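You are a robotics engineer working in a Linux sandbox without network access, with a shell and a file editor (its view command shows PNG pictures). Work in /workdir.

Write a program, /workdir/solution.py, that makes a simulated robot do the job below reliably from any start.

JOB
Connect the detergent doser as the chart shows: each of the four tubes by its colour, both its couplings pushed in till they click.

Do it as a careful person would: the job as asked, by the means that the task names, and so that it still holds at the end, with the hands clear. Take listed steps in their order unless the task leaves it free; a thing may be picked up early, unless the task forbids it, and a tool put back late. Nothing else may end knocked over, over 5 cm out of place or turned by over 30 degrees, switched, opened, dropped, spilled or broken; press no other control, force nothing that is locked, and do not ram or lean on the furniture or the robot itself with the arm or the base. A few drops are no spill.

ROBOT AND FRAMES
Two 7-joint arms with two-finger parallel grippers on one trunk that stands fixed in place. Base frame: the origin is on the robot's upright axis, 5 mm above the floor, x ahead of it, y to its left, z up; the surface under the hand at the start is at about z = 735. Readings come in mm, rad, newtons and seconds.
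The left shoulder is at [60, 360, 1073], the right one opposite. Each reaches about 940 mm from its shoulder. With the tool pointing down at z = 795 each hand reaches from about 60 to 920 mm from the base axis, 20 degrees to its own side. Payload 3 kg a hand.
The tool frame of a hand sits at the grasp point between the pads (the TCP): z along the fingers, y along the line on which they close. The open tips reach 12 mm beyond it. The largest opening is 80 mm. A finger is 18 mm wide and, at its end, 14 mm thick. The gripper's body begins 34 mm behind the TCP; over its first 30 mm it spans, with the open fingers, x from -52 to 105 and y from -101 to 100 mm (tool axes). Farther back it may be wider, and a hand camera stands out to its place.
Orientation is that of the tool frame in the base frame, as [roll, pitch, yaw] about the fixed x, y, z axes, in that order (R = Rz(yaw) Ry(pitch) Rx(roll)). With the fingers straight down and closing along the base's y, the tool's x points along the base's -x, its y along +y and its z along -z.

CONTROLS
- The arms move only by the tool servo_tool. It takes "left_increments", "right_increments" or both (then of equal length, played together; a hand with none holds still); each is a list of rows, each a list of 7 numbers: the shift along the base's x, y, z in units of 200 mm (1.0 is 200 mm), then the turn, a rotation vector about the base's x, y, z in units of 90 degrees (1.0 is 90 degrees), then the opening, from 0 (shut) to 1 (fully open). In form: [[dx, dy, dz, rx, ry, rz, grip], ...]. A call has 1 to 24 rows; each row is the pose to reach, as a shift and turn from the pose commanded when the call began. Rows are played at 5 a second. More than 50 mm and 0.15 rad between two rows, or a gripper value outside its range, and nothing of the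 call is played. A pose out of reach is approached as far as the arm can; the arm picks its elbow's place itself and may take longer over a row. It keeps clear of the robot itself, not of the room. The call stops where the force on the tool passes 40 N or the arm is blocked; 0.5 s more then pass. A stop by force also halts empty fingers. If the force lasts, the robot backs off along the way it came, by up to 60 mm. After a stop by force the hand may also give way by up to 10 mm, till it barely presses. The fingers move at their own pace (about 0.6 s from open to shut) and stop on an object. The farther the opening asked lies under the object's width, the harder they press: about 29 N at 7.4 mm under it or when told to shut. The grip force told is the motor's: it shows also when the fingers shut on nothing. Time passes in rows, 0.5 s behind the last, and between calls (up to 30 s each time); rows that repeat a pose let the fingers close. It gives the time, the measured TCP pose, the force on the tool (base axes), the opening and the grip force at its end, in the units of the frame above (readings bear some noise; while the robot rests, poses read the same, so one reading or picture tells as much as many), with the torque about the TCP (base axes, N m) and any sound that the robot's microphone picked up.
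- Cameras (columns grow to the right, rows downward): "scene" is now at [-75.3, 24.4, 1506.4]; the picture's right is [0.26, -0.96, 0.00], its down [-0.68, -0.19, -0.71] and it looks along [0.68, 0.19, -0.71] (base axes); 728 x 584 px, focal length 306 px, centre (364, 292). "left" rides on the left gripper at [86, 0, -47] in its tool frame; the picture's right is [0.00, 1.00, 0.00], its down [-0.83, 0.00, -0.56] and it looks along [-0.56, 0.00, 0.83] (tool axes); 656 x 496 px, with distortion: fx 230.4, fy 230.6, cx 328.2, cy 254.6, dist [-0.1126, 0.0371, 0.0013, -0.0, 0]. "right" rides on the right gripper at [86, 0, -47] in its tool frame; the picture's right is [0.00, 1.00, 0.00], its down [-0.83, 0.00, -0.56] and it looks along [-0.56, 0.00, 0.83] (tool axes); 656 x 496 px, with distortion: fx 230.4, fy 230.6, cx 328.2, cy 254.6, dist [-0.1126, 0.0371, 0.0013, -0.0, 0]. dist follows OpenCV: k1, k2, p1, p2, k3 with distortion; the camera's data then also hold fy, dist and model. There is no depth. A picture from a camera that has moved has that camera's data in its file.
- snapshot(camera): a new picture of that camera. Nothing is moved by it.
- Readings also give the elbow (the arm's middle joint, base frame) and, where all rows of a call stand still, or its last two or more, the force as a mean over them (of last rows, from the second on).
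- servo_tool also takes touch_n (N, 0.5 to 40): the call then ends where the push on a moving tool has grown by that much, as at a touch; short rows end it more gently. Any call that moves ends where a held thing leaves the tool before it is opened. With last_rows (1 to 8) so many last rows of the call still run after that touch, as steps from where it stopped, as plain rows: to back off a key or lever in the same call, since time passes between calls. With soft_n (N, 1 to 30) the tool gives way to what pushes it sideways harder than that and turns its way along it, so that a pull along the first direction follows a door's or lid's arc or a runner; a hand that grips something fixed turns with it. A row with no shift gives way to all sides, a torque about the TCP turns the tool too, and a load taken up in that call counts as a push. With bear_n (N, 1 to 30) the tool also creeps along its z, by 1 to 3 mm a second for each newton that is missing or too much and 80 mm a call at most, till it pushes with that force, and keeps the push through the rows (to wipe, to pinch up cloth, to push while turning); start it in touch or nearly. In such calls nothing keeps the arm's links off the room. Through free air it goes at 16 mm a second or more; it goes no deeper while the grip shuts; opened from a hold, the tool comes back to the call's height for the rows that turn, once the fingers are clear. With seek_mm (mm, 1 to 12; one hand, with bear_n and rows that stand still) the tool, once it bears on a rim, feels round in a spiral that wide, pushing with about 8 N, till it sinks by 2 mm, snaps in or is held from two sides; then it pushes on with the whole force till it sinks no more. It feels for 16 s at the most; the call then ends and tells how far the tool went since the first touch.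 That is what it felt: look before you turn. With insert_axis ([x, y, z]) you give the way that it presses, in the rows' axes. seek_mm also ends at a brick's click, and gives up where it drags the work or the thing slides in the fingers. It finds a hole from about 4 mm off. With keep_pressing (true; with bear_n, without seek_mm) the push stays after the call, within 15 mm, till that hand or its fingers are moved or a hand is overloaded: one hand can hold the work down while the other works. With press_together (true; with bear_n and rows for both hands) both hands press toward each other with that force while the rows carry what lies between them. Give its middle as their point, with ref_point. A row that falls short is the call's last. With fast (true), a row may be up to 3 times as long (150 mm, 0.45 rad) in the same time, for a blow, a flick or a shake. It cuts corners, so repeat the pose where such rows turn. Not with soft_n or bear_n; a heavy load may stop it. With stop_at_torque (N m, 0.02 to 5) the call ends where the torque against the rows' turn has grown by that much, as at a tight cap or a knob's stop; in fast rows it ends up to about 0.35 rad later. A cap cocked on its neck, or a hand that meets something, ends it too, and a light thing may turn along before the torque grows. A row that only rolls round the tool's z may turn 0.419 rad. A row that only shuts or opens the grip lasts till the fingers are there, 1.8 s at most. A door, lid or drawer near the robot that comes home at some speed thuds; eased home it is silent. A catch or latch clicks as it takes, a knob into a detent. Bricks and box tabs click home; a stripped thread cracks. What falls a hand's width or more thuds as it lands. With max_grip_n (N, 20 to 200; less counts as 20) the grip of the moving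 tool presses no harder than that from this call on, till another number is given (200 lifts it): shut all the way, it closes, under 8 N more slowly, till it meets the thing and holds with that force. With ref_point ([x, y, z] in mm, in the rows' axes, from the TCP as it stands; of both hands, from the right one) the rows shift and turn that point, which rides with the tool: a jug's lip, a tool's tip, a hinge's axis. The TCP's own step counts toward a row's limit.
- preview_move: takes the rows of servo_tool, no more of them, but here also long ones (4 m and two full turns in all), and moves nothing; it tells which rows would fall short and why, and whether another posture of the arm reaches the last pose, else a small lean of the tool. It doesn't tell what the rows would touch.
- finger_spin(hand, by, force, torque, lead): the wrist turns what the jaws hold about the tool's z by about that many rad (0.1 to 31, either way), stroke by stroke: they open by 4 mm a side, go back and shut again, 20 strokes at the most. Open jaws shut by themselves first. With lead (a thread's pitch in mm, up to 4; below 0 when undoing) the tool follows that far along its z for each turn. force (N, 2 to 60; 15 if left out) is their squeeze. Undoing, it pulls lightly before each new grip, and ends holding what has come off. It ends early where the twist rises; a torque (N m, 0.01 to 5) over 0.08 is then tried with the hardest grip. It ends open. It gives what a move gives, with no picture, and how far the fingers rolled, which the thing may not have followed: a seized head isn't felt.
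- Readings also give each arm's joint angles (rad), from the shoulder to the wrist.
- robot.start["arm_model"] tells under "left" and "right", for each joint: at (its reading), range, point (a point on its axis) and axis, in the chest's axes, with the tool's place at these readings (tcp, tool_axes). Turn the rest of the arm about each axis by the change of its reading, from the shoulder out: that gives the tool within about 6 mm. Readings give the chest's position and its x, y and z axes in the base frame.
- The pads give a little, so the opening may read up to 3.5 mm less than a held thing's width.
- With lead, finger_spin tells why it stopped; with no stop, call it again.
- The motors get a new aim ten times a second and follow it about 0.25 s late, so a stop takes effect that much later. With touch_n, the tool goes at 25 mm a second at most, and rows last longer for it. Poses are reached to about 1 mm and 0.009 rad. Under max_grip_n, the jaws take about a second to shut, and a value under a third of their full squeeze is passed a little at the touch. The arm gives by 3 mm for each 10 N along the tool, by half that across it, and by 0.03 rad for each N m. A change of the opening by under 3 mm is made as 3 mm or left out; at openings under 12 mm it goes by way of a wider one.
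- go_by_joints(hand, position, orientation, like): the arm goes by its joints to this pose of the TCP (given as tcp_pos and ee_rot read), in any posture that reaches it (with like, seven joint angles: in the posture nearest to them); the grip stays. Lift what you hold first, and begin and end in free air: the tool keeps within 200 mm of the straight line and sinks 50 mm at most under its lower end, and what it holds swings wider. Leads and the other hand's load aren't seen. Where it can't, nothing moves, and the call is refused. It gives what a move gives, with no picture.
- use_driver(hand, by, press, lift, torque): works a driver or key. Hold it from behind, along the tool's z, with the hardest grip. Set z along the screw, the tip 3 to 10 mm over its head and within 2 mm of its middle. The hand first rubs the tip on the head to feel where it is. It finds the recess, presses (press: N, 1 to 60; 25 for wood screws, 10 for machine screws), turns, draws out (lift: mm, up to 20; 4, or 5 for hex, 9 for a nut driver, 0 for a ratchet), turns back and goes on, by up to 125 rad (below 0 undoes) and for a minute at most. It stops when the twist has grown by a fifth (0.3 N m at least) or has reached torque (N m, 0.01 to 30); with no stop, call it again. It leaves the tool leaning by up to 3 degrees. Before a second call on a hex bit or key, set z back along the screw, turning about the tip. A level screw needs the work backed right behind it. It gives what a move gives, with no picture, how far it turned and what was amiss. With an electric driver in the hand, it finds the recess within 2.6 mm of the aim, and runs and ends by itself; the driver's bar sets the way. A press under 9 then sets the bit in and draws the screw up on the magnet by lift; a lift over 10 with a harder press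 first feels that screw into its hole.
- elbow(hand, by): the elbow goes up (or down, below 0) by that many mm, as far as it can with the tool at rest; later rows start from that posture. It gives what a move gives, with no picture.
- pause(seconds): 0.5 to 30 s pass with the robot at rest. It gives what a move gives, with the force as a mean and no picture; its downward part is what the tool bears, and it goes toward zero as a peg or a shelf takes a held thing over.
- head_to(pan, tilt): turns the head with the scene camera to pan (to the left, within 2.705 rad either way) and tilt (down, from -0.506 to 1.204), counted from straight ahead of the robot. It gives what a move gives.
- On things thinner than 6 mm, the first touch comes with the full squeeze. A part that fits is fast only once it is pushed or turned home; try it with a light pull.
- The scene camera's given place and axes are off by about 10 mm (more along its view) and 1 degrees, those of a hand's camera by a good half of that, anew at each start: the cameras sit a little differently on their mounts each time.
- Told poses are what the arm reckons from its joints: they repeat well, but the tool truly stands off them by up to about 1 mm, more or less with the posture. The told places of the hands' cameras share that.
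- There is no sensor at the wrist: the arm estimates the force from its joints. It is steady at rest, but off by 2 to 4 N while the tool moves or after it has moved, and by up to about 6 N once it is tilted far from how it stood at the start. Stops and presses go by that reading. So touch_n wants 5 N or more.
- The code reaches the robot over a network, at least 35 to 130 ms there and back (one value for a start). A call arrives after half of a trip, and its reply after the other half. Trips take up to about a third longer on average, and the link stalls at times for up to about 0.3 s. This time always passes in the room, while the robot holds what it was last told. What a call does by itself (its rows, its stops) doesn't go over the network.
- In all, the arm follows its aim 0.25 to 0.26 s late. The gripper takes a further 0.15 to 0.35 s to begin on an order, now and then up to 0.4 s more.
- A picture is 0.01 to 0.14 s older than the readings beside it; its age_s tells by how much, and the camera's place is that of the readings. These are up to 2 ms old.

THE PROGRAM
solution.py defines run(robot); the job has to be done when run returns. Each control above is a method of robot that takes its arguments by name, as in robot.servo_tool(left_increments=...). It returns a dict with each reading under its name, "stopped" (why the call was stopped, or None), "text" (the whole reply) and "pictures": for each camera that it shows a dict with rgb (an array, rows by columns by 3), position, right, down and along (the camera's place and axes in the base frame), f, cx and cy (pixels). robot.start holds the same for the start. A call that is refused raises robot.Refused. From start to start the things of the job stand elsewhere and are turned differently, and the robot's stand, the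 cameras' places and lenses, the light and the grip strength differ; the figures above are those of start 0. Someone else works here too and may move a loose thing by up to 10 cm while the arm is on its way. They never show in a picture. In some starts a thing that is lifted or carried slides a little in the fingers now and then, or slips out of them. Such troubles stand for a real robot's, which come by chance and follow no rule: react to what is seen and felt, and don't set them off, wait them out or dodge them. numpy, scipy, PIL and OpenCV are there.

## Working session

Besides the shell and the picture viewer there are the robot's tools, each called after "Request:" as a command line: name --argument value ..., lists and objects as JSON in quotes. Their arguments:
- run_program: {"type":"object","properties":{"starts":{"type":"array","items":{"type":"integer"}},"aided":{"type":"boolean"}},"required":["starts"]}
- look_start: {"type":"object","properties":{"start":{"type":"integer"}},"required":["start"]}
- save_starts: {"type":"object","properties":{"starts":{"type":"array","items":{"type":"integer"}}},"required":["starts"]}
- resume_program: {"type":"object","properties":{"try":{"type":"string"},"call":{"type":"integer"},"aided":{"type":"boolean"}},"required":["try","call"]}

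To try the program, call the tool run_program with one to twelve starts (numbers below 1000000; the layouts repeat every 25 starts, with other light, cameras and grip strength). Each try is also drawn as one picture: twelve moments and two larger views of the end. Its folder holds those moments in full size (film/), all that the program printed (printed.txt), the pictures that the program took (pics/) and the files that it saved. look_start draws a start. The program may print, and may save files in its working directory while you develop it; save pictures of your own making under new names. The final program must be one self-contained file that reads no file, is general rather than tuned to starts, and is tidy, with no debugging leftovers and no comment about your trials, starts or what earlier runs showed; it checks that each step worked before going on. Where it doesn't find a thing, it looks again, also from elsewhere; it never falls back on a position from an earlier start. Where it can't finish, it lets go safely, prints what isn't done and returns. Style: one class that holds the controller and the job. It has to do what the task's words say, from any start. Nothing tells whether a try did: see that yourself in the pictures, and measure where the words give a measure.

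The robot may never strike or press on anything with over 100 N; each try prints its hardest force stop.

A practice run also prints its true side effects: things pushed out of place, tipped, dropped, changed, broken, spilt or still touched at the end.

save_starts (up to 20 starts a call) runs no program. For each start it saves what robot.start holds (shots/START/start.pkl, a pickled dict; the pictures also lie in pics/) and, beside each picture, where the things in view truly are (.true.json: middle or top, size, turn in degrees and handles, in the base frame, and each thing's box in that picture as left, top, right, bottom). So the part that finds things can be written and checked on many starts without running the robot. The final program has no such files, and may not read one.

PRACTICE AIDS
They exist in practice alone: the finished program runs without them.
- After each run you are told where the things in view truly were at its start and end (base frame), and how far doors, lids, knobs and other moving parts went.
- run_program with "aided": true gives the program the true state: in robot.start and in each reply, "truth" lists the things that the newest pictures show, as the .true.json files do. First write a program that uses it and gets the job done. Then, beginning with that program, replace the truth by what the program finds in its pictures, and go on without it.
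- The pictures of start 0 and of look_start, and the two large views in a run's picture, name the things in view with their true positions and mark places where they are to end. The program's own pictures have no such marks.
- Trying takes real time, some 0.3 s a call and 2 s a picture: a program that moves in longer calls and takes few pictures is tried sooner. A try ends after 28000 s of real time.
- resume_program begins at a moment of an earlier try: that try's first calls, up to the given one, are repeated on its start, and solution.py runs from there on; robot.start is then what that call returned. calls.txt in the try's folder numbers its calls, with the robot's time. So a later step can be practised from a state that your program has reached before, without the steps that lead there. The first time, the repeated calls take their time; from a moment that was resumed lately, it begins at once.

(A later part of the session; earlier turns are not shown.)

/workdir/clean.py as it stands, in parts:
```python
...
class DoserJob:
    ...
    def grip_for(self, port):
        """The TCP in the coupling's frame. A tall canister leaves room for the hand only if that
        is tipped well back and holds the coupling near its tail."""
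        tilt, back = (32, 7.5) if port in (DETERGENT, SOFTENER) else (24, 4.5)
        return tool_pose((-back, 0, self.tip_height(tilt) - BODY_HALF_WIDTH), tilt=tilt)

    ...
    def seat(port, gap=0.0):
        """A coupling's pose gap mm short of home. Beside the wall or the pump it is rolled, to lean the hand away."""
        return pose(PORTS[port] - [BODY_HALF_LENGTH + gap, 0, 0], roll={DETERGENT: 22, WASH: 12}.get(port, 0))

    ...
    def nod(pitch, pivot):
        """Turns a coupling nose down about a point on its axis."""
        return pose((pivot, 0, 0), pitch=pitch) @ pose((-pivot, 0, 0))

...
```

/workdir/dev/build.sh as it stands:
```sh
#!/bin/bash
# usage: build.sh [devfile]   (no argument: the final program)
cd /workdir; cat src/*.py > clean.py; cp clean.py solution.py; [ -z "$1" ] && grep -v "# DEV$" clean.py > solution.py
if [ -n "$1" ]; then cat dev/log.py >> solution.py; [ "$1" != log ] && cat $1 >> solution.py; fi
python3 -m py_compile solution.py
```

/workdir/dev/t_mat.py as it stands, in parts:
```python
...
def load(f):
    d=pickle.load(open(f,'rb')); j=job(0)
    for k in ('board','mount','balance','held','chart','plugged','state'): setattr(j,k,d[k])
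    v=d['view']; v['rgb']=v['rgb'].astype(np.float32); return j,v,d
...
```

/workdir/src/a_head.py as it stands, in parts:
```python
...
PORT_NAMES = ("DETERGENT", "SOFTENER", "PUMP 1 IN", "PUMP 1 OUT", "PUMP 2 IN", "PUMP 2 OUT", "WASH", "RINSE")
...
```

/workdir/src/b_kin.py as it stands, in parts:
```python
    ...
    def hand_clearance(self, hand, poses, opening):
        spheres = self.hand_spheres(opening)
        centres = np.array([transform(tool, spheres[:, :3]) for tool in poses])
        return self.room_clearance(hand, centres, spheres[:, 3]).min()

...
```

```bash
cd /workdir && cat src/c_vis.py; cat dev/log.py; cat dev/tr.sh dev/truth.py dev/case.py
```

```text
    # ------------------------------------------------------------------ cameras

    @staticmethod
    def as_view(name, picture):
        told = pose(picture["position"])
        axes = np.transpose([picture["right"], picture["down"], picture["along"]])
        told[:3, :3] = Rotation.from_matrix(axes).as_matrix()
        return {"name": name, "rgb": np.asarray(picture["rgb"], np.float32), "told": told,
                "focal": np.array([picture["f"], picture.get("fy", picture["f"])]),
                "centre": np.array([picture["cx"], picture["cy"]]), "dist": picture.get("dist", np.zeros(5))}

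    def look(self, name):
        return self.as_view(name, self.robot.snapshot(camera=name)["pictures"][name])

    def camera(self, view):
        return np.linalg.inv(self.board[view["name"]]) @ view["told"] @ self.mount[view["name"]]

    def project(self, view, points, camera=None):
        local = transform(np.linalg.inv(self.camera(view) if camera is None else camera), points)
        depth = np.maximum(local[..., 2], 1)
        x, y = np.clip(local[..., 0] / depth, -4, 4), np.clip(local[..., 1] / depth, -4, 4)
        k1, k2, p1, p2, k3 = view["dist"]
        r2 = x * x + y * y
        gain = 1 + r2 * (k1 + r2 * (k2 + r2 * k3))
        bent = np.stack([x * gain + 2 * p1 * x * y + p2 * (r2 + 2 * x * x),
                         y * gain + p1 * (r2 + 2 * y * y) + 2 * p2 * x * y], -1)
        return bent * view["focal"] + view["centre"]

    def sample(self, view, image, grid, camera=None):
        """What an image shows at a two-dimensional grid of points; 0 outside the picture."""
        pixels = self.project(view, np.squeeze(grid), camera).astype(np.float32)
        return cv2.remap(np.asarray(image, np.float32), pixels[..., 0], pixels[..., 1], cv2.INTER_LINEAR)

    def mat_colour(self, view):
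        grid = lattice(np.arange(BOARD_FRONT + 15, -10, 5), np.arange(BOARD_RIGHT + 15, BOARD_LEFT - 15, 5), [0])
        seen = self.sample(view, cv2.blur(view["rgb"], (5, 5)), grid).reshape(-1, 3)
        seen = seen[seen.min(1) > 0]
        return np.median(seen, 0) if len(seen) > 50 else np.full(3, 50.0)

    def masks(self, view):
        """For each tube colour and for white, how much each pixel looks like it, from 0 to 1."""
        if "masks" not in view:
            image = cv2.GaussianBlur(view["rgb"], (0, 0), 0.7) * self.balance[view["name"]]
            hue, saturation, value = cv2.split(cv2.cvtColor(image.astype(np.float32), cv2.COLOR_RGB2HSV))
            mat = self.mat_colour(view).mean()
            view["masks"] = {"white": ramp(saturation, 0.28, 0.16) * ramp(value, 1.3 * mat, 2.1 * mat)}
            for colour, middle in HUES.items():
                spread, least = {"orange": (18, 0.55), "pink": (26, 0.28), "blue": (30, 0.36)}.get(colour, (50, 0.22))
                view["masks"][colour] = (ramp(np.abs(wrap(hue - middle)), spread, 0.6 * spread)
                                         * ramp(saturation, least - 0.07, least + 0.07)
                                         * ramp(saturation * value, 7, 15))
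        return view["masks"]

    # ------------------------------------------------------------------ the board, its ports and its chart

    def find_mat(self, views):
        """The board's rough pose in the base frame, from the dark mat on the light bench, or None."""
        cell, best = 5, (0.45, None)
        darkness = []
        for view in views:
            grey = cv2.medianBlur(view["rgb"].mean(2).astype(np.uint8), 5)
            darkness.append(np.where(grey < 0.58 * np.median(grey), 1.0, -1.0))
        xs, ys = np.arange(BOARD_FRONT - 30, -10, cell), np.arange(BOARD_RIGHT - 30, BOARD_LEFT + 30, cell)
        inside = np.outer(xs > BOARD_FRONT + 5, (ys > BOARD_RIGHT + 5) & (ys < BOARD_LEFT - 5))
        template = np.where(inside, 0.5 / inside.sum(), -0.5 / (~inside).sum()).astype(np.float32)
        grid = lattice(np.arange(200, 1100, cell), np.arange(-800, 900, cell), [0])
        for yaw in range(-30, 31):
            turned = pose((0, 0, NOMINAL_MAT_HEIGHT), yaw)
            votes = [self.sample(view, dark, transform(turned, grid), view["told"])
                     for view, dark in zip(views, darkness)]
            top = np.sum(votes, 0) / np.maximum(np.abs(votes).sum(0), 1)
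            _, score, _, (column, row) = cv2.minMaxLoc(cv2.matchTemplate(top, template, cv2.TM_CCORR))
            if score > best[0]:
                best = score, turned @ pose(grid[row, column, 0] - [xs[0], ys[0], 0])
        return best[1]

    def locate_board(self):
        board = self.find_mat([self.as_view(*item) for item in self.robot.start["pictures"].items()])
        for pan in (0.2, -0.3, 0.7):
            if board is None:
                self.state = self.robot.head_to(pan=pan, tilt=0.8)
                board = self.find_mat([self.look("scene")])
        if board is None:
            raise RuntimeError("the doser's board is not in sight")
        self.board = {hand: board for hand in HANDS}

    def ring_match(self, view, x, ys, zs):
        """How much an upright plane looks like a port's ring at evenly spaced ys and zs."""
        cell = ys[1] - ys[0]
        rim = np.arange(1, round(13 / cell) + 1) * cell
        padded = [np.r_[axis[0] - rim[::-1], axis, axis[-1] + rim] for axis in (ys, zs, [0])]
        image = self.sample(view, view["rgb"].max(2), lattice([x], padded[0], padded[1]))
        radius = np.hypot(*np.meshgrid(padded[2], padded[2]))
        ring = np.interp(radius, [4, 5, 5.9, 6.9, 9.7, 11.1], [0.1, 0.6, 0.6, 0.25, 0.25, 1])
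        return cv2.matchTemplate(image, ring.astype(np.float32), cv2.TM_CCOEFF_NORMED)

    def search_ports(self, view):
        """Where the row of ports fits one picture best, near where it is believed to be."""
        ys, zs = np.arange(-400.0, 400), np.arange(-60.0, 140)
        match = cv2.GaussianBlur(np.maximum(self.ring_match(view, 0, ys, zs), 0) ** 2, (0, 0), 1.5)
        eye = self.camera(view)[:3, 3]
        shifts = lattice(np.arange(-42, 43, 3), np.arange(-42, 43, 2), np.arange(-26, 27, 2)).reshape(-1, 1, 3)
        best = (-1, None)
        for yaw in np.arange(-4, 4.1, 1):
            ports = transform(pose(yaw=yaw), PORTS) + shifts
            hits = eye + (ports - eye) * (eye[0] / (eye[0] - ports[..., :1]))
            rows = np.clip(np.rint(hits[..., 1] - ys[0]), 0, len(ys) - 1).astype(int)
            columns = np.clip(np.rint(hits[..., 2] - zs[0]), 0, len(zs) - 1).astype(int)
            scores = match[rows, columns].sum(1)
            if scores.max() > best[0]:
                best = scores.max(), ports[scores.argmax()]
        return best[1]

    def find_ring(self, view, near):
        """The pixel at the middle of the port's ring that shows close to a point, or None."""
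        pixel = self.project(view, near)
        if np.any(pixel < 25) or np.any(pixel > np.array(view["rgb"].shape[1::-1]) - 25):
            return None
        span = np.arange(-5, 5.1, 0.2)
        _, score, _, (column, row) = cv2.minMaxLoc(self.ring_match(view, near[0], near[1] + span, near[2] + span))
        return self.project(view, near + [0, span[row], span[column]]) if score > 0.72 else None

    def adjust(self, hand, sightings):
        """Fits the camera's seat on the hand and the board's pose to (view, port, pixel) sightings."""
        def unpack(values):
            return pose(values[:3], *values[3:6]), self.board[hand] @ pose(values[6:9], values[9])

        def misses(values):
            mount, board = unpack(values)
            inverse = np.linalg.inv(board)
            return np.concatenate([self.project(view, PORTS[port], inverse @ view["told"] @ mount) - pixel
                                   for view, port, pixel in sightings] + [values[:3] / 15, values[3:6]])

        fit = least_squares(misses, np.zeros(10), loss="soft_l1", x_scale="jac")
        self.mount[hand], self.board[hand] = unpack(fit.x)
        return np.median(np.linalg.norm(fit.fun[:-6].reshape(-1, 2), axis=1))

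    def calibrate(self, hand):
        """Looks at the ports from several sides until the camera and the board agree. Returns the views."""
        middle = 80 if hand == "left" else -130
        stands = [(-200, 0, 220, 0, 10, 0), (-110, 50, 150, -35, 10, 0), (-60, 0, 105, 0, 20, -20),
                  (-90, 0, 90, 0, -5, 0), (-60, 20, 105, 0, 30, 20), (-110, -50, 140, 40, 15, 0),
                  (-130, -40, 220, 0, 35, 0), (-140, 40, 130, -15, 20, 10), (-140, -60, 130, 15, 10, -10)]
        views, sightings = [], []
        for x, y, z, yaw, tilt, roll in stands:
            if not self.take_turn(hand, [tool_pose((x, middle + y, z), yaw, tilt, roll)]):
                continue
            view = self.look(hand)
            found = [(view, port, self.find_ring(view, near)) for port, near in enumerate(self.search_ports(view))]
            found = [sighting for sighting in found if sighting[2] is not None]
            if len(found) < 4:
                continue
            views.append(view)
            sightings += found
            miss = self.adjust(hand, sightings)
            if len(views) >= 7 and miss < 1:
                break
        if len(views) < 4 or miss > 1.5:
            raise RuntimeError(f"the {hand} camera does not find the ports")
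        mat = np.mean([self.mat_colour(view) for view in views], 0)
        self.balance[hand] = mat.mean() / mat
        return views

    def read_chart(self, views):
        """The colour of each port: the chart draws one coloured plug for each, in the ports' order."""
        slope = np.radians(CHART_SLOPE)
        ys, ups = np.arange(125, -305, -1.0), np.arange(-24, 25, 2.0)
        grid = np.array([[(CHART_ROW[0] + up * np.sin(slope), y, CHART_ROW[1] + up * np.cos(slope))
                          for y in ys] for up in ups])
        readings = []
        for view in views:
            strips = {colour: self.sample(view, self.masks(view)[colour], grid) > 0.5 for colour in HUES}
            for row in range(len(ups)):
                marks = []
                for colour, strip in strips.items():
                    edges = np.flatnonzero(np.diff(np.r_[0, strip[row], 0])).reshape(-1, 2)
                    marks += [(first, colour) for first, last in edges if 7 <= last - first <= 22]
                reading = tuple(colour for _, colour in sorted(marks))
                if sorted(reading) == sorted(2 * list(HUES)):
                    readings.append(reading)
        return max(readings, key=readings.count) if readings else None

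    # ------------------------------------------------------------------ couplings

    @staticmethod
    def coupling_parts():
        """Outline points of a coupling's convex parts: nose, body, tail and the first bit of tube."""
        turns = np.arange(12) * np.pi / 6

        def rings(*sections):
            return np.array([(x, radius * np.cos(a), radius * np.sin(a)) for x, radius in sections for a in turns])

        half = np.array([BODY_HALF_LENGTH, BODY_HALF_WIDTH, BODY_HALF_WIDTH])
        insets = [(0, 2.5, 2.5), (2.5, 0, 2.5), (2.5, 2.5, 0), (0.7, 0.7, 2.5), (0.7, 2.5, 0.7), (2.5, 0.7, 0.7)]
        body = np.vstack([lattice(*[(-1, 1)] * 3).reshape(-1, 3) * (half - inset) for inset in insets])
        tip, end = half[0] + NOSE_LENGTH, -half[0] - TAIL_LENGTH
        return [rings((half[0], 4.2), (tip - 2, 4.2), (tip, 3)), body, rings((-half[0], 5.5), (end, 3.7)),
                rings((end, TUBE_RADIUS), (end - 10, TUBE_RADIUS))]

    def fit_coupling(self, view, colour, place, guesses, steps):
        """Lays a coupling's outline over a picture. place(values) is its pose, searched from the best
        of the guesses. Returns the score, the values and the matching shares of its coloured and white parts."""
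        parts, zoom = self.coupling_parts(), 3
        points, splits = np.vstack(parts), np.cumsum([len(part) for part in parts])[:-1]
        camera = self.camera(view)
        around = self.project(view, np.vstack([transform(place(guess), points) for guess in guesses]))
        size = np.array(view["rgb"].shape[1::-1])
        low = np.clip(around.min(0) - 25, 0, size - 2).astype(int)
        high = np.clip(around.max(0) + 25, low + 2, size).astype(int)
        coloured, white = (cv2.resize(self.masks(view)[name][low[1]:high[1], low[0]:high[0]], None, fx=zoom, fy=zoom)
                           for name in (colour, "white"))

        def draw(values):
            frame = place(values)
            pixels = (self.project(view, transform(frame, points), camera) - low + 0.5) * zoom - 0.5
            outlines = np.split(np.rint(16 * pixels).astype(np.int32), splits)
            eye = transform(np.linalg.inv(frame), camera[:3, 3])[0]
            labels = np.zeros(white.shape, np.uint8)
            for index in np.argsort([-np.abs(np.clip(eye, part[:, 0].min(), part[:, 0].max()) - eye) for part in parts]):
                cv2.fillConvexPoly(labels, cv2.convexHull(outlines[index]), int(1 + index % 2), shift=4)
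            regions = [cv2.compare(labels, label, cv2.CMP_EQ) for label in (2, 1)]
            return (np.array([cv2.mean(mask, region)[0] for mask, region in zip((coloured, white), regions)]),
                    np.array([cv2.countNonZero(region) for region in regions]))

        def score(values):
            shares, areas = draw(values)
            return (shares - [0.5, 0.4]) @ areas

        values = np.array(max(guesses, key=score), float)
        best = score(values)
        moves = [np.array(move) * steps for move in itertools.product((0, -1, 1), repeat=len(steps))
                 if 1 <= np.count_nonzero(move) <= 2]
        for scale in (1, 0.5, 0.25, 0.12):
            for _ in range(8):
                scores = [score(values + scale * move) for move in moves]
                if max(scores) <= best:
                    break
                values, best = values + scale * moves[int(np.argmax(scores))], max(scores)
        return best, values, draw(values)[0]

    @staticmethod
    def floor(x, y):
        return 0 if x > BOARD_FRONT and BOARD_RIGHT < y < BOARD_LEFT else -BOARD_THICKNESS

    def lying(self, values):
        x, y, yaw = values
        return pose((x, y, self.floor(x, y) + BODY_HALF_WIDTH), yaw)

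    def loose_couplings(self, view, colour):
        """Poses of the couplings of one colour that lie in a picture."""
        xs, ys = np.arange(-420.0, 85), np.arange(-720.0, 420)
        grid = np.squeeze(lattice(xs, ys, [BODY_HALF_WIDTH]))
        top = self.sample(view, self.masks(view)[colour], grid) > 0.5
        eye = self.camera(view)[:3, 3]
        top &= np.linalg.norm(grid[..., :2] - eye[:2], axis=-1) < 1.2 * eye[2]
        for low, high in FIXTURES:
            top &= ~np.all((grid > low - 1) & (grid < high + [500, 1, 1]), -1)
        for port in self.plugged:
            body = self.seat(port)[:3, 3]
            top &= np.linalg.norm(grid - eye - (body - eye) * (eye[2] - BODY_HALF_WIDTH) / (eye[2] - body[2]), axis=-1) > 22
        top = cv2.morphologyEx(top.astype(np.uint8), cv2.MORPH_CLOSE, np.ones((7, 7), np.uint8))
        thickness = cv2.distanceTransform(top, cv2.DIST_L2, 5)
        _, _, sizes, middles = cv2.connectedComponentsWithStats((thickness > 6.5).astype(np.uint8))
        found = []
        for size, (column, row) in zip(sizes[1:, cv2.CC_STAT_AREA], middles[1:]):
            if not 20 < size < 1500:
                continue
            guesses = [(xs[0] + row, ys[0] + column, yaw) for yaw in range(-180, 180, 10)]
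            one_way = self.fit_coupling(view, colour, self.lying, guesses, (2, 2, 6))
            other_way = self.fit_coupling(view, colour, self.lying, [one_way[1] + (0, 0, 180)], (2, 2, 6))
            _, values, (body, white) = max(one_way, other_way, key=lambda fit: fit[0])
            if body > 0.65 and white > 0.35:
                found.append((body + white, self.lying(values)))
        return [frame for _, frame in sorted(found, key=lambda item: -item[0])[:2]]

    def back_face(self, view, colour, frame):
        """How far ahead of and above its believed place a held coupling's back face shows, or None."""
        cell, best = 0.25, (0.45, None)
        y, z = np.meshgrid(*[np.arange(-10, 10.1, cell)] * 2, indexing="ij")
        outline = np.hypot(*np.maximum(np.abs([y, z]) - (BODY_HALF_WIDTH - 2.5), 0)) < 2.5
        template = (outline & (np.hypot(y, z) > 5.5)).astype(np.float32)[:, 6:-6]
        ys, zs = np.arange(-13, 13.1, cell), np.arange(-22.5, 22.6, cell)
        for ahead in range(-12, 13):
            grid = transform(frame, lattice([ahead - BODY_HALF_LENGTH], ys, zs))
            image = self.sample(view, self.masks(view)[colour], grid)
            _, score, _, (column, _) = cv2.minMaxLoc(cv2.matchTemplate(image, template, cv2.TM_CCOEFF_NORMED))
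            if score > best[0]:
                best = score, np.array([ahead, zs[column + template.shape[1] // 2]])
        return best[1]

    def shows_coupling(self, view, port):
        """Whether a coupling of the port's colour sticks out of it, with its white tail behind."""
        def share(name, xs, z):
            grid = transform(self.seat(port), lattice(xs, [-2, 0, 2], [z]))
            return self.sample(view, self.masks(view)[name], grid).mean(1)

        return (share(self.chart[port], np.arange(-12, 4), BODY_HALF_WIDTH).mean() > 0.5
                and share("white", np.arange(-32, -17), 4).max() > 0.4)



import pickle, time
np.set_printoptions(suppress=True, precision=1, linewidth=200)
class Spy:
    def __init__(s, robot):
        s._r = robot; s.start = robot.start; s.Refused = robot.Refused; s.n = 0; s.job = None; s.f = open('trace.txt', 'w'); s.t = time.process_time()
    def __getattr__(s, name):
        def call(**kw):
            s.n += 1
            try: r = getattr(s._r, name)(**kw)
            except s.Refused as e:
                print(f'#{s.n} REFUSED', name, e); s.n -= 1; raise
            j = s.job
            if name == 'snapshot':
                c = kw['camera']; v = j.as_view(c, r['pictures'][c]); v['rgb'] = v['rgb'].astype(np.uint8)
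                import sys
                tag = sys._getframe(2).f_code.co_name
                pickle.dump(dict(view=v, truth=r.get('truth'), board=j.board, mount=j.mount, balance=j.balance, held=j.held, chart=j.chart, plugged=j.plugged,
                                 state={k: x for k, x in j.state.items() if k not in ('pictures', 'truth')}), open(f'v{s.n:03d}_{c}_{tag}.pkl', 'wb'))
                s.truth = r.get('truth'); print(f'#{s.n} snap {c} {tag}', file=s.f, flush=True)
            elif 'left_tcp_pos' in r:
                h = kw.get('hand') or ('left' if 'left_increments' in kw else 'right')
                B = np.linalg.inv(j.board[h]); q = np.array(r[h+'_joint angles'])
                ex = {k: v for k, v in r.items() if not k.startswith(('left_', 'right_', 'left joints', 'right joints', 'chest', 'head', 'truth', 'pict', 'text', 'time')) and v}
                opt = {k: v for k, v in kw.items() if k in ('touch_n', 'bear_n', 'seek_mm', 'soft_n')}
                line = f"#{s.n} t{r['time_s']} {name[:5]} {h[0]} p{transform(B, r[h+'_tcp_pos'])} F{B[:3,:3]@r[h+'_force']} gap {r[h+'_finger_gap']}/{r[h+'_gripper_force']} q{q.round(2).tolist()} {opt or ''} {ex or ''}"
                if 'like' in kw: line += f" dq {np.abs(q-kw['like']).max():.2f}"
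                print(line, file=s.f, flush=True)
            return r
        return call
def make(robot, cls=None):
    spy = Spy(robot); spy.job = (cls or DoserJob)(spy); return spy.job
def run(robot):
    make(robot).run()
#!/bin/bash
# tr.sh run from to [q]
awk -v a=$2 -v b=$3 '{n=substr($1,2)+0} n>=a&&n<=b' /workdir/runs/$1/trace.txt | { [ -z "$4" ] && sed 's/ q\[[^]]*\]//' || cat; } | sed "s/the commanded pose[^'\"]*//; s/(the readings are from after the stop)//; s/the force on the tool //; s/'stopped': .stopped//; s/ hand)/)/; s/'hardest press[^N]*N',\? \?//; s/'stops so far': [0-9]*,\? \?//; s/  */ /g" | cut -c1-250
exec(open('dev/t_mat.py').read().split("if __name__")[0])
import glob
run=sys.argv[1]; names=sys.argv[2].split(','); last={}
fs=sorted(glob.glob(f'runs/{run}/v*.pkl')); B=pickle.load(open(fs[-1],'rb'))['board']['left']
i=int(run.split('start')[1])%25
if i<12: print('board error',{h:(np.linalg.inv(true_board(i))@b)[:3,3] for h,b in pickle.load(open(fs[-1],'rb'))['board'].items()})
for f in fs:
    d=pickle.load(open(f,'rb'))
    for n in names:
        c=[transform(np.linalg.inv(B),t['centre']).round().astype(int).tolist()+([round(t['yaw']+90-heading(B))] if 'coupl' not in n else [t['tilt']]) for t in d['truth'] or [] if n in t['name']]
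        if c and c!=last.get(n): print(f.split('/')[-1],n,c); last[n]=c
# case.py devfile pkl extra...: builds solution.py with the job's state from a saved view
import sys,pickle,os
d=pickle.load(open(sys.argv[2],'rb')); b=pickle.dumps({k:v for k,v in d.items() if k not in ('view','truth','state')})
os.system('dev/build.sh '+sys.argv[1]); open('solution.py','a').write(f"\nCASE=({b!r},{sys.argv[3] if len(sys.argv)>3 else ''})\n")
```

```bash
cd /workdir && for r in runs/009_start*; do echo == $r; cat $r/printed.txt; done; cat dev/t_hand.py
```

```text
== runs/009_start1
blue [-158.  221.    8.] 91 [(0.82, 'left', 0)]
   back face [5.  0.8] [6.  0.2]
DETERGENT left snap 28 0 [-0.5  0.9 -0.1]
orange [-112. -251.    8.] -90 [(1.0, 'right', 0)]
pink [ -65. -191.    8.] -90 []
pink [ -92. -187.    8.] -104 [(1.0, 'left', 0)]
   back face [-1.   0.5] [1.  0.5]
PUMP 2 IN left snap 28 -3 [0.9 0.1 0.1]
pink [-61. 178.   8.] 72 []
pink [-108.  189.    8.] 96 [(0.79, 'left', -8)]
   back face [3.  1.5] [2.  1.2]
SOFTENER left snap 28 -3 [ 1.3  0.  -0.9]
blue [-190.  -53.    8.] -96 [(1.0, 'left', 0)]
   back face [3.  1.2] [3. 1.]
PUMP 1 IN left snap 28 -3 [ 0.4 -0.  -0.7]
orange [-125. -100.    8.] 82 [(1.0, 'left', 0)]
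   back face [-2.   1.2] [1.  0.8]
PUMP 2 OUT left snap 28 -3 [ 0.4 -0.4  0. ]
orange [-188. -392.   -1.] -92 [(1.0, 'right', 0)]
   back face [-5.   2.5] [-1.   2.5]
RINSE right snap 28 -6 [ 2.  -0.3  0.1]
green [-205.  160.    8.] 91 [(1.0, 'left', 0)]
   back face [4.  0.5] [5.  0.2]
PUMP 1 OUT left snap 28 -3 [ 0.6 -0.1 -0. ]
green [-205. -250.    8.] -74 [(0.94, 'left', 0)]
   back face [2.  0.8] [2.  0.5]
WASH left snap 28 -3 [1.  0.2 0.1]
All eight couplings clicked in as the chart shows.
== runs/009_start4
blue [-157.  221.    8.] 90 [(0.8, 'left', 0)]
   back face [5.  0.2] [1.  0.2]
DETERGENT left snap 28 -3 [ 1.4 -0.5 -0.2]
orange [-110. -251.    8.] -90 [(1.0, 'left', 0)]
pink [ -64. -190.    8.] -90 []
pink [ -91. -188.    8.] -104 [(1.0, 'left', 0)]
   back face [0.  0.8] [2.  0.5]
PUMP 2 IN left snap 28 -3 [ 0.9 -0.4 -0.2]
pink [-48. 184.   8.] 18 [(0.8, 'left', 0)]
   back face [1.  0.5] [1.  0.2]
SOFTENER left snap 28 -3 [ 1.5 -0.3 -0. ]
blue [-195.  -49.    8.] -93 [(1.0, 'left', 0)]
   back face [2.  0.8] [3.  0.2]
PUMP 1 IN left snap 28 -3 [ 1.1 -0.6 -0.8]
orange [-124. -101.    8.] 82 [(1.0, 'left', 0)]
   back face [-2.  1.] [2.  0.2]
PUMP 2 OUT left snap 28 -3 [ 0.7 -0.4 -0. ]
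orange [-186. -392.   -1.] -92 [(1.0, 'left', 0)]
   back face [-6.   3.2] [-3.   2.8]
RINSE left snap 28 0 [-0.2 -0.6  0.2]
green [-204.  161.    8.] 91 [(0.98, 'left', 0)]
   back face [4. 0.] [ 4.  -0.2]
PUMP 1 OUT left snap 28 -3 [ 1.1 -0.2 -0.4]
green [-202. -252.    8.] -74 [(1.0, 'left', 0)]
   back face [3.  0.2] [3.  0.2]
WASH left snap 28 -3 [ 1.2 -0.7 -0.2]
All eight couplings clicked in as the chart shows.
== runs/009_start5
blue [-157.  221.    8.] 91 [(0.76, 'left', 0)]
   back face [7. 0.] [ 5. -1.]
DETERGENT left snap 28 3 [ 1.4 -0.   0.7]
orange [-111. -251.    8.] -90 [(1.0, 'right', 0)]
pink [ -63. -190.    8.] -90 []
pink [ -91. -187.    8.] -104 [(1.0, 'left', 0)]
   back face [1.  0.2] [2. 0.]
PUMP 2 IN left snap 28 -3 [-0.6 -0.1  0.2]
pink [-47. 183.   8.] 17 [(0.86, 'left', 0)]
   back face [3. 0.] [2. 0.]
SOFTENER left snap 28 -3 [1.1 0.1 0.3]
blue [-194.  -50.    8.] -95 [(0.89, 'left', 0)]
   back face [3.  0.8] [4.  0.8]
PUMP 1 IN left snap 28 -3 [ 0.9  0.  -1.3]
orange [-125. -101.    8.] 82 [(1.0, 'left', 0)]
   back face [0.  0.2] [2. 0.]
PUMP 2 OUT left snap 28 -3 [ 1.  0. -0.]
orange [-186. -392.   -1.] -92 [(1.0, 'left', 0)]
   back face [-3.   2.8] [1. 2.]
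RINSE left snap 28 -3 [ 0.  -0.4  0.1]
green [-204.  160.    8.] 92 [(1.0, 'left', 0)]
   back face [3. 0.] [5. 0.]
PUMP 1 OUT left snap 28 -3 [ 0.3 -0.2 -0.1]
green [-203. -252.    8.] -74 [(1.0, 'left', 0)]
   back face [3. 0.] [ 3.  -0.2]
WASH left snap 28 -3 [ 1.  -0.2 -0.2]
All eight couplings clicked in as the chart shows.
== runs/009_start6
blue [-158.  221.    8.] 91 [(0.76, 'left', 0)]
   back face [ 3.  -0.5] [ 3.  -1.2]
seek [-5.3 -0.9 -2.9] stopped in row 2 (left hand): it sank and bears again, or is held from two sides; the commanded pose is now the measured one
DETERGENT left snap 28 3 [ 1.5 -0.9  3.2]
orange [-110. -251.    8.] -90 [(1.0, 'right', 0)]
pink [ -63. -192.    8.] -90 []
pink [ -91. -188.    8.] -104 [(1.0, 'left', 0)]
   back face [-1.   1.2] [1.  0.5]
PUMP 2 IN left snap 28 0 [-0.3  0.2 -0.1]
pink [-51. 182.   8.] 16 [(0.86, 'left', 0)]
   back face [1.  0.2] [ 1.  -0.2]
SOFTENER left snap 28 -3 [ 1.1 -0.  -0.3]
blue [-194.  -49.    8.] -94 [(0.95, 'left', 0)]
   back face [0.  1.2] [5.  0.2]
PUMP 1 IN left snap 28 -3 [ 1.4 -0.7 -1. ]
orange [-125. -102.    8.] 81 [(1.0, 'left', 0)]
   back face [0.  0.5] [ 3.  -0.2]
PUMP 2 OUT left snap 28 0 [-0.9 -0.2 -0.2]
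orange [-185. -393.   -1.] -92 [(1.0, 'left', 0)]
   back face [-3.   3.5] [0. 3.]
RINSE left snap 28 -3 [ 0.5 -0.3 -0.4]
green [-205.  161.    8.] 91 [(1.0, 'left', 0)]
   back face [2. 0.] [ 3.  -0.2]
PUMP 1 OUT left snap 28 -3 [ 0.9 -0.2 -0.5]
green [-203. -252.    8.] -74 [(1.0, 'left', 0)]
   back face [3.  0.5] [ 5.  -0.8]
WASH left snap 28 3 [ 1.9 -0.4 -0.1]
All eight couplings clicked in as the chart shows.
== runs/009_start7
blue [-157.  221.    8.] 90 [(0.72, 'left', 0)]
   back face [5.  0.2] [4.  0.5]
DETERGENT left snap 28 -6 [ 1.2  0.3 -0.8]
orange [-110. -251.    8.] -90 [(1.0, 'right', 0)]
pink [ -63. -191.    8.] -90 []
pink [ -92. -187.    8.] -104 [(1.0, 'left', 0)]
   back face [-1.   0.5] [2.  0.2]
PUMP 2 IN left snap 28 -3 [-0.  -0.2 -0.1]
pink [-49. 182.   8.] 17 [(0.87, 'left', 0)]
   back face [2.  0.5] [2.  0.5]
SOFTENER left snap 28 -6 [ 1.4  0.1 -0.7]
blue [-193.  -50.    8.] -94 [(0.89, 'left', 0)]
   back face [1. 1.] [ 5.  -0.2]
PUMP 1 IN left snap 28 -3 [ 0.3 -0.4 -0.7]
orange [-125. -101.    8.] 82 [(0.99, 'left', 0)]
   back face [-1.   0.8] [ 3.  -3.2]
Setback: the orange coupling has shifted in the fingers
orange [-61. -63.   8.] 14 [(1.0, 'left', 0)]
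   back face [0.  0.2] [2.  0.2]
PUMP 2 OUT left snap 28 -3 [-0.8 -0.3 -0.1]
orange [-179. -394.   -1.] -91 [(1.0, 'left', 0)]
   back face [-3.   2.8] [0.  2.8]
RINSE left snap 28 -6 [ 0.9 -0.3 -0.8]
green [-203.  161.    8.] 92 [(1.0, 'left', 0)]
   back face [4. 0.] [4. 0.]
PUMP 1 OUT left snap 28 -3 [ 0.2 -0.3  0.1]
green [-202. -252.    8.] -74 [(1.0, 'left', 0)]
   back face [5. 0.] [ 4.  -1.5]
seek [-7.2 -0.4 -4. ] stopped in row 2 (left hand): it sank and bears again, or is held from two sides; the commanded pose is now the measured one
WASH left snap 32 0 [ 2.6 -1.3  2.6]
All eight couplings clicked in as the chart shows.
== runs/009_start8
blue [-157.  221.    8.] 90 [(0.78, 'left', 0)]
   back face [ 5.  -0.2] [3.  0.5]
DETERGENT left snap 28 -3 [ 1.2  0.2 -0.1]
orange [-110. -251.    8.] -89 [(1.0, 'right', 0)]
pink [ -63. -191.    8.] -90 []
pink [ -91. -188.    8.] -104 [(1.0, 'left', 0)]
   back face [0.  0.5] [2. 0.]
PUMP 2 IN left snap 28 -3 [-0.5 -0.2  0.2]
pink [-44. 179.   8.] 62 []
pink [-83. 187.   8.] 63 [(0.74, 'left', -8)]
   back face [3. 1.] [1.  1.2]
SOFTENER left snap 28 -3 [ 0.9  0.2 -0.2]
blue [-195.  -48.    8.] -94 [(0.96, 'left', 0)]
   back face [3.  1.2] [5.  0.5]
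PUMP 1 IN left snap 28 -3 [ 0.6  0.1 -1.1]
orange [-125. -101.    8.] 82 [(1.0, 'left', 0)]
   back face [-3.  1.] [1.  0.2]
PUMP 2 OUT left snap 28 -3 [ 0.1 -0.4 -0.3]
orange [-186. -393.   -1.] -92 [(0.92, 'left', 0)]
   back face [-2.   2.8] [0.  1.8]
RINSE left snap 28 -3 [-0.2 -0.5 -0. ]
green [-204.  161.    8.] 90 [(1.0, 'left', 0)]
   back face [3.  0.5] [4. 0.]
PUMP 1 OUT left snap 28 -3 [-0.2 -0.1 -0.1]
green [-203. -249.    8.] -73 [(1.0, 'left', 0)]
   back face [4. 0.] [3. 0.]
WASH left snap 28 -3 [ 1.  -0.4  0.1]
All eight couplings clicked in as the chart shows.
exec(open('dev/t_mat.py').read().split("if __name__")[0])
import glob
def cases(pat):
    for f in sorted(glob.glob(pat)):
        j,v,d=load(f); h=v['name']
        if j.held[h] is None or not d['truth']: continue
        T=j.tcp(h)@np.linalg.inv(j.held[h]); W=np.linalg.inv(j.board[h]@T)
        t=min([t for t in d['truth'] if 'coupling' in t['name']],key=lambda t:np.linalg.norm(transform(W,t['centre'])))
        yield f,j,v,T,t['name'].split()[0],transform(W,t['centre'])-[6.5,0,0],90-t['tilt']+np.degrees(np.arcsin(T[2,0]))
def crop(j,v,T,txt,z=4):
    c=j.project(v,transform(T,(-14,0,0))).astype(int); im=v['rgb'][c[1]-42:c[1]+42,c[0]-34:c[0]+34][::-1,::-1,::-1]
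    im=cv2.resize(np.clip(im*1.7,0,255).astype(np.uint8),None,fx=z,fy=z,interpolation=cv2.INTER_CUBIC); cv2.putText(im,txt,(2,14),0,.5,(0,255,255)); return im,c
def sheet(ims,n=6,out='pics/a.png'):
    ims=ims+[0*ims[0]]*(-len(ims)%n); cv2.imwrite(out,np.vstack([np.hstack(ims[k:k+n]) for k in range(0,len(ims),n)]))
if __name__=='__main__':
  ims=[]
  for f,j,v,T,col,e,p in cases('runs/007*/v*connect.pkl'):
    if np.abs(e).max()>10: continue
    print(f[5:20],col,e,round(p,1)); ims.append(crop(j,v,T,f'{f[14:20]} {e.round(0)} p{p:.0f}')[0])
  sheet(ims[:24])
```

```bash
cd /workdir && cat dev/t_mat.py; cat dev/t1.py dev/t2.py; cat > /tmp/cl.py <<'E'
exec(open('dev/t_mat.py').read().split("if __name__")[0])
import glob
j,v,d=load(sorted(glob.glob('runs/009_start6/v*.pkl'))[-1])
for port in range(8):
    g=j.grip_for(port)
    print(PORT_NAMES[port],[round(j.hand_clearance('left',[j.seat(port)@j.nod(p,-5)@g],16),1) for p in (0,3,5,7,10)])
E
python3 /tmp/cl.py; dev/tr.sh 009_start6 36 60; dev/tr.sh 009_start7 225 255
```

```text
import sys,json,pickle,time; sys.path.insert(0,'.')
from clean import *
np.set_printoptions(suppress=True, precision=1, linewidth=200)
class R: pass
def true_board(i):
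    t=[t for c in ('scene','left','right') for t in json.load(open(f'shots/{i}/pics/000_{c}.true.json'))['things'] if t['name']=='inlet block'][0]
    return pose((*t['centre'][:2],t['foot_top_z'][0]),t['yaw']+90)@pose((-55,220,0))
def job(i):
    r=R(); r.start=pickle.load(open(f'shots/{i}/start.pkl','rb')); return DoserJob(r)
def load(f):
    d=pickle.load(open(f,'rb')); j=job(0)
    for k in ('board','mount','balance','held','chart','plugged','state'): setattr(j,k,d[k])
    v=d['view']; v['rgb']=v['rgb'].astype(np.float32); return j,v,d
if __name__=='__main__':
  for i in range(12):
    j=job(i); t=time.time(); j.locate_board(); e=np.linalg.inv(true_board(i))@j.board['left']
    print(i,e[:3,3],round(heading(e),1),round(time.time()-t,1),end=' ')
    b=j.find_mat([j.as_view('scene',j.robot.start['pictures']['scene'])]); print(None if b is None else (np.linalg.inv(true_board(i))@b)[:3,3])
    for h in HANDS:
        v=j.as_view(h,j.robot.start['pictures'][h]); P=j.search_ports(v); s=[(v,k,j.find_ring(v,p)) for k,p in enumerate(P)]; s=[x for x in s if x[2] is not None]
        if len(s)>=4: j.adjust(h,s)
        m=j.mat_colour(v); j.balance[h]=m.mean()/m
        print('   ',h,len(s),j.read_chart([v]) is not None,[(c[0],[(int(f[0,3]),int(f[1,3]),int(heading(f))) for f in j.loose_couplings(v,c)]) for c in HUES],round(time.time()-t,1))
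exec(open('dev/t_mat.py').read().split("if __name__")[0])
import glob
j,v,d=load(sorted(glob.glob('runs/004_start0/v*'))[-1])
for h in HANDS: print(h,j.board[h][:3,3],heading(j.board[h]),j.mount[h][:3,3])
c=j.lying((-158,221,90)); g=j.grip_for(0); path=j.approach(c,g)+[j.lifted(c)@g, pose((-120,220,58))@g,j.seat(0,50)@g,j.seat(0)@g]
P,e=j.postures_for('left',path); np.set_printoptions(precision=2)
now=j.joints('left')
for k in np.argsort(-e)[:3]:
    q=np.linspace(now,P[k],16); sp=j.hand_spheres(80); cen=np.array([transform(t,sp[:,:3]) for t in j.forward('left',q)[0]])
    print(P[k],e[k],j.arm_clearance('left',q).round(),j.room_clearance('left',cen,sp[:,3]).round(),(cen[...,2]-sp[:,3]).min(1).round(),sep='\n')
print(len(P), j.arm_spheres('left',now[None])[0].round(), j.arm_spheres('right',j.joints('right')[None])[0].round())
def restore(robot, f):
    j = make(robot); d = pickle.load(open(f, 'rb'))
    for k in ('board', 'mount', 'balance', 'held', 'chart', 'plugged'): setattr(j, k, d[k])
    return j
def run(robot):
    f, hand, port = CASE
    j = make(robot)
    for k, x in pickle.loads(f).items(): setattr(j, k, x)
    j.opening[hand] = 0
    for beyond, rock in ((3, 0), (7, 0), (7, 3), (7, 6), (7, 9), (7, 12), (7, 0)):
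        j.move(hand, [j.seat(port, -beyond) @ pose((21, 0, -0.1 * beyond), pitch=-rock) @ pose((-21, 0, 0)) @ j.held[hand]], step=2, turn=0.03, rest=1)
        print(beyond, rock, j.in_hand(hand)[:3, 3] - j.seat(port)[:3, 3], j.state[hand + '_force'], j.state[hand + '_wrist_torque'], j.sounds)
        if 'snap' in j.sounds: break
    j.move(hand, [j.tcp(hand)]); j.let_go(hand); j.look(hand)
DETERGENT [np.float64(2.8), np.float64(-1.1), np.float64(-3.8), np.float64(-6.4), np.float64(-10.2)]
SOFTENER [np.float64(2.8), np.float64(-1.1), np.float64(-3.8), np.float64(-6.0), np.float64(-7.4)]
PUMP 1 IN [np.float64(5.3), np.float64(5.2), np.float64(3.3), np.float64(2.0), np.float64(-0.0)]
PUMP 1 OUT [np.float64(5.3), np.float64(5.2), np.float64(3.3), np.float64(2.0), np.float64(-0.0)]
PUMP 2 IN [np.float64(5.3), np.float64(5.2), np.float64(3.3), np.float64(2.0), np.float64(-0.0)]
PUMP 2 OUT [np.float64(5.3), np.float64(5.2), np.float64(3.3), np.float64(2.0), np.float64(-0.0)]
WASH [np.float64(5.3), np.float64(5.3), np.float64(5.3), np.float64(5.4), np.float64(5.4)]
RINSE [np.float64(5.3), np.float64(5.3), np.float64(5.3), np.float64(5.4), np.float64(5.4)]
#36 t47.2 go_by l p[-94.9 170.3 199.8] F[0.3 0.4 0.9] gap 80.0/0.0 dq 0.03
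#37 snap left survey
#38 t50.2 go_by l p[-156. 191.7 207.9] F[-0.2 -0.5 1.3] gap 80.0/0.1 dq 0.01
#39 t52.1 go_by l p[-157.7 213.2 95.1] F[1.3 0.2 1.9] gap 80.0/0.1 dq 0.04
#40 snap left confirm
#41 t55.1 servo l p[-157.6 213.7 46.3] F[ 0.8 -2.2 4.1] gap 29.6/0.0 {'touch_n': 15} 
#42 t56.9 servo l p[-157.2 213.4 16.2] F[ 0.2 -0.4 2.2] gap 29.6/0.1 {'touch_n': 9} 
#43 t58.2 servo l p[-157.1 213.5 16.1] F[ 0.3 -0.4 2.3] gap 15.2/39.9 
#44 snap left bring
#45 t64.9 servo l p[-112.2 232.2 64.2] F[ 1.8 -2.1 0.2] gap 15.2/40.4 {'touch_n': 15} 
#46 t68.8 servo l p[-46.5 262. 49.5] F[ 1. -2.6 2.2] gap 15.2/40.4 {'touch_n': 15} 
#47 snap left bring
#48 t71.6 servo l p[-31.8 261.8 48.9] F[ 1. -1.5 -0.3] gap 15.2/40.1 {'touch_n': 14} { in row 9 (left): changed by as much as was asked; 's line, as far along as the tool got", 'stopped in row 9 (left hand)': "the force on the tool changed by as much
#49 t72.6 servo l p[-34.7 261.3 52.2] F[ 2.3 -1.4 1.2] gap 15.2/39.9 {'touch_n': 15} 
#50 t77.8 servo l p[-26.6 261.7 47.8] F[ 2.9 -1.7 1.1] gap 15.2/39.5 {'bear_n': 12, 'seek_mm': 6} { in row 2 (left): it sank and bears again, or is held from two sides; ', 'the left tool went since the first touch': [7.4, 1.4, -4.7], 'stopped in row 
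#51 t79.4 servo l p[-25.4 262. 48.1] F[-17.8 -2.9 3.1] gap 15.2/40.2 
#52 t80.3 servo l p[-25. 262.1 48.2] F[-19.8 -3.4 3.6] gap 15.2/39.9 
#53 t81.5 servo l p[-24.7 262.1 48. ] F[-26.9 -4.2 6.5] gap 15.2/39.8 
#54 t82.7 servo l p[-24.9 262.6 47.4] F[-26.5 -6.2 5.4] gap 15.2/39.9 
#55 t83.8 servo l p[-24.9 262.7 47.4] F[-24.8 -7. 6.9] gap 15.2/39.7 
#56 t85.2 servo l p[-24.7 262.8 47.2] F[-25.3 -9.1 11.5] gap 15.2/40.4 
#57 t87.2 servo l p[-20. 260.9 50.8] F[-13.6 -4.5 7.8] gap 15.2/39.7 {'heard': 'snap'}
#58 t88.0 servo l p[-20. 260.9 50.8] F[ 1.1 -1.5 0.4] gap 15.2/40.3 
#59 t89.3 servo l p[-19.9 260.9 50.8] F[ 1.7 -1.8 1.3] gap 26.2/0.1 
#60 t91.0 servo l p[-23.3 261.5 78.4] F[ 3.6 -1.2 3. ] gap 26.2/0.1 {'touch_n': 15} 
#225 t414.9 servo l p[-18.2 26.7 50.1] F[-2.2 -0.4 0.2] gap 15.4/32.3 
#226 t416.5 servo l p[-18.2 26.7 50. ] F[-1.8 -0.2 0.4] gap 26.2/0.0 
#227 t418.2 servo l p[-21.3 26.8 78.1] F[-0.3 -0. -1.4] gap 26.2/0.1 {'touch_n': 15} 
#228 t420.2 servo l p[-75.3 26.6 114.8] F[-0.7 0.8 -0.6] gap 26.2/0.0 
#229 t422.8 go_by l p[ -95.2 -220.1 199.7] F[ 0.8 0.2 -1.4] gap 26.2/0.1 dq 0.01
#230 snap left survey
#231 t426.1 go_by l p[-203.5 -248.5 95.3] F[-0.4 -0.1 -0.1] gap 26.2/0.1 dq 0.02
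#232 snap left confirm
#233 t429.3 servo l p[-203.9 -247. 45.9] F[-0.1 0.9 0.1] gap 30.2/0.0 {'touch_n': 15} 
#234 t431.1 servo l p[-203.3 -246.4 16. ] F[-0.8 0.9 1.7] gap 30.2/0.1 {'touch_n': 9} 
#235 t432.7 servo l p[-203.4 -246.3 16. ] F[-0.4 0.6 1.2] gap 15.4/32.3 
#236 snap left bring
#237 t439.9 servo l p[-102.7 -206.2 64.4] F[-1. -0.3 -0.4] gap 15.4/32.7 {'touch_n': 15} 
#238 t444.2 servo l p[ -18.1 -193.8 49.9] F[-1.7 0.1 0.1] gap 15.4/33.4 {'touch_n': 15} 
#239 snap left bring
#240 t447.1 servo l p[ -5.6 -194.3 50.2] F[-3.5 -0.4 -0.8] gap 15.4/33.1 {'touch_n': 14} { in row 9 (left): changed by as much as was asked; 's line, as far along as the tool got", 'stopped in row 9 (left hand)': "the force on the tool changed by as 
#241 t448.1 servo l p[ -8.3 -193.7 52.7] F[-0.2 -0.3 -0.6] gap 15.4/32.5 {'touch_n': 15} 
#242 t454.8 servo l p[ -0.6 -193.5 47.4] F[-1.2 -0.9 -1.5] gap 15.4/33.1 {'bear_n': 12, 'seek_mm': 6} { in row 2 (left): it sank and bears again, or is held from two sides; ', 'the left tool went since the first touch': [5.3, 2.0, -4.8], 'stopped in 
#243 t456.6 servo l p[ 1.7 -193.9 47.5] F[-21.9 5.9 2.5] gap 15.4/32.9 
#244 t457.6 servo l p[ 1.7 -193.9 47.5] F[-21.7 5.7 2.5] gap 15.4/32.8 
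#245 t458.6 servo l p[ 1.7 -194. 47.5] F[-25. 7.3 4.7] gap 15.4/33.1 
#246 t459.8 servo l p[ 1.9 -194.2 47.2] F[-22.8 6.3 5. ] gap 15.4/32.9 
#247 t461.0 servo l p[ 2.1 -194.2 47. ] F[-26.2 7.6 7.4] gap 15.4/32.7 
#248 t462.4 servo l p[ 2.4 -194. 46.9] F[-24. 7.1 10.9] gap 15.4/33.3 
#249 t464.4 servo l p[ 6.6 -194.8 50.1] F[-16.4 3.5 6.4] gap 15.4/32.9 
#250 t465.6 servo l p[ 7.3 -194.8 51.3] F[-23.3 5.3 7.8] gap 15.4/32.8 
#251 t466.8 servo l p[ 9.1 -194.9 50. ] F[-21.4 6.2 8.3] gap 15.4/33.1 {'heard': 'snap'}
#252 t467.6 servo l p[ 9.1 -194.8 50. ] F[-2.2 0.3 -0.6] gap 15.4/33.2 
#253 t469.0 servo l p[ 9.1 -194.8 50. ] F[-1.2 0.3 -0.9] gap 26.2/0.1 
#254 t470.7 servo l p[ 6.1 -194.5 77.7] F[-0.7 -0.3 -1. ] gap 26.2/0.0 {'touch_n': 15} 
#255 t473.1 servo l p[ -75.4 -194.3 114.3] F[ 0.2 0.1 -0.5] gap 26.2/0.0 
```

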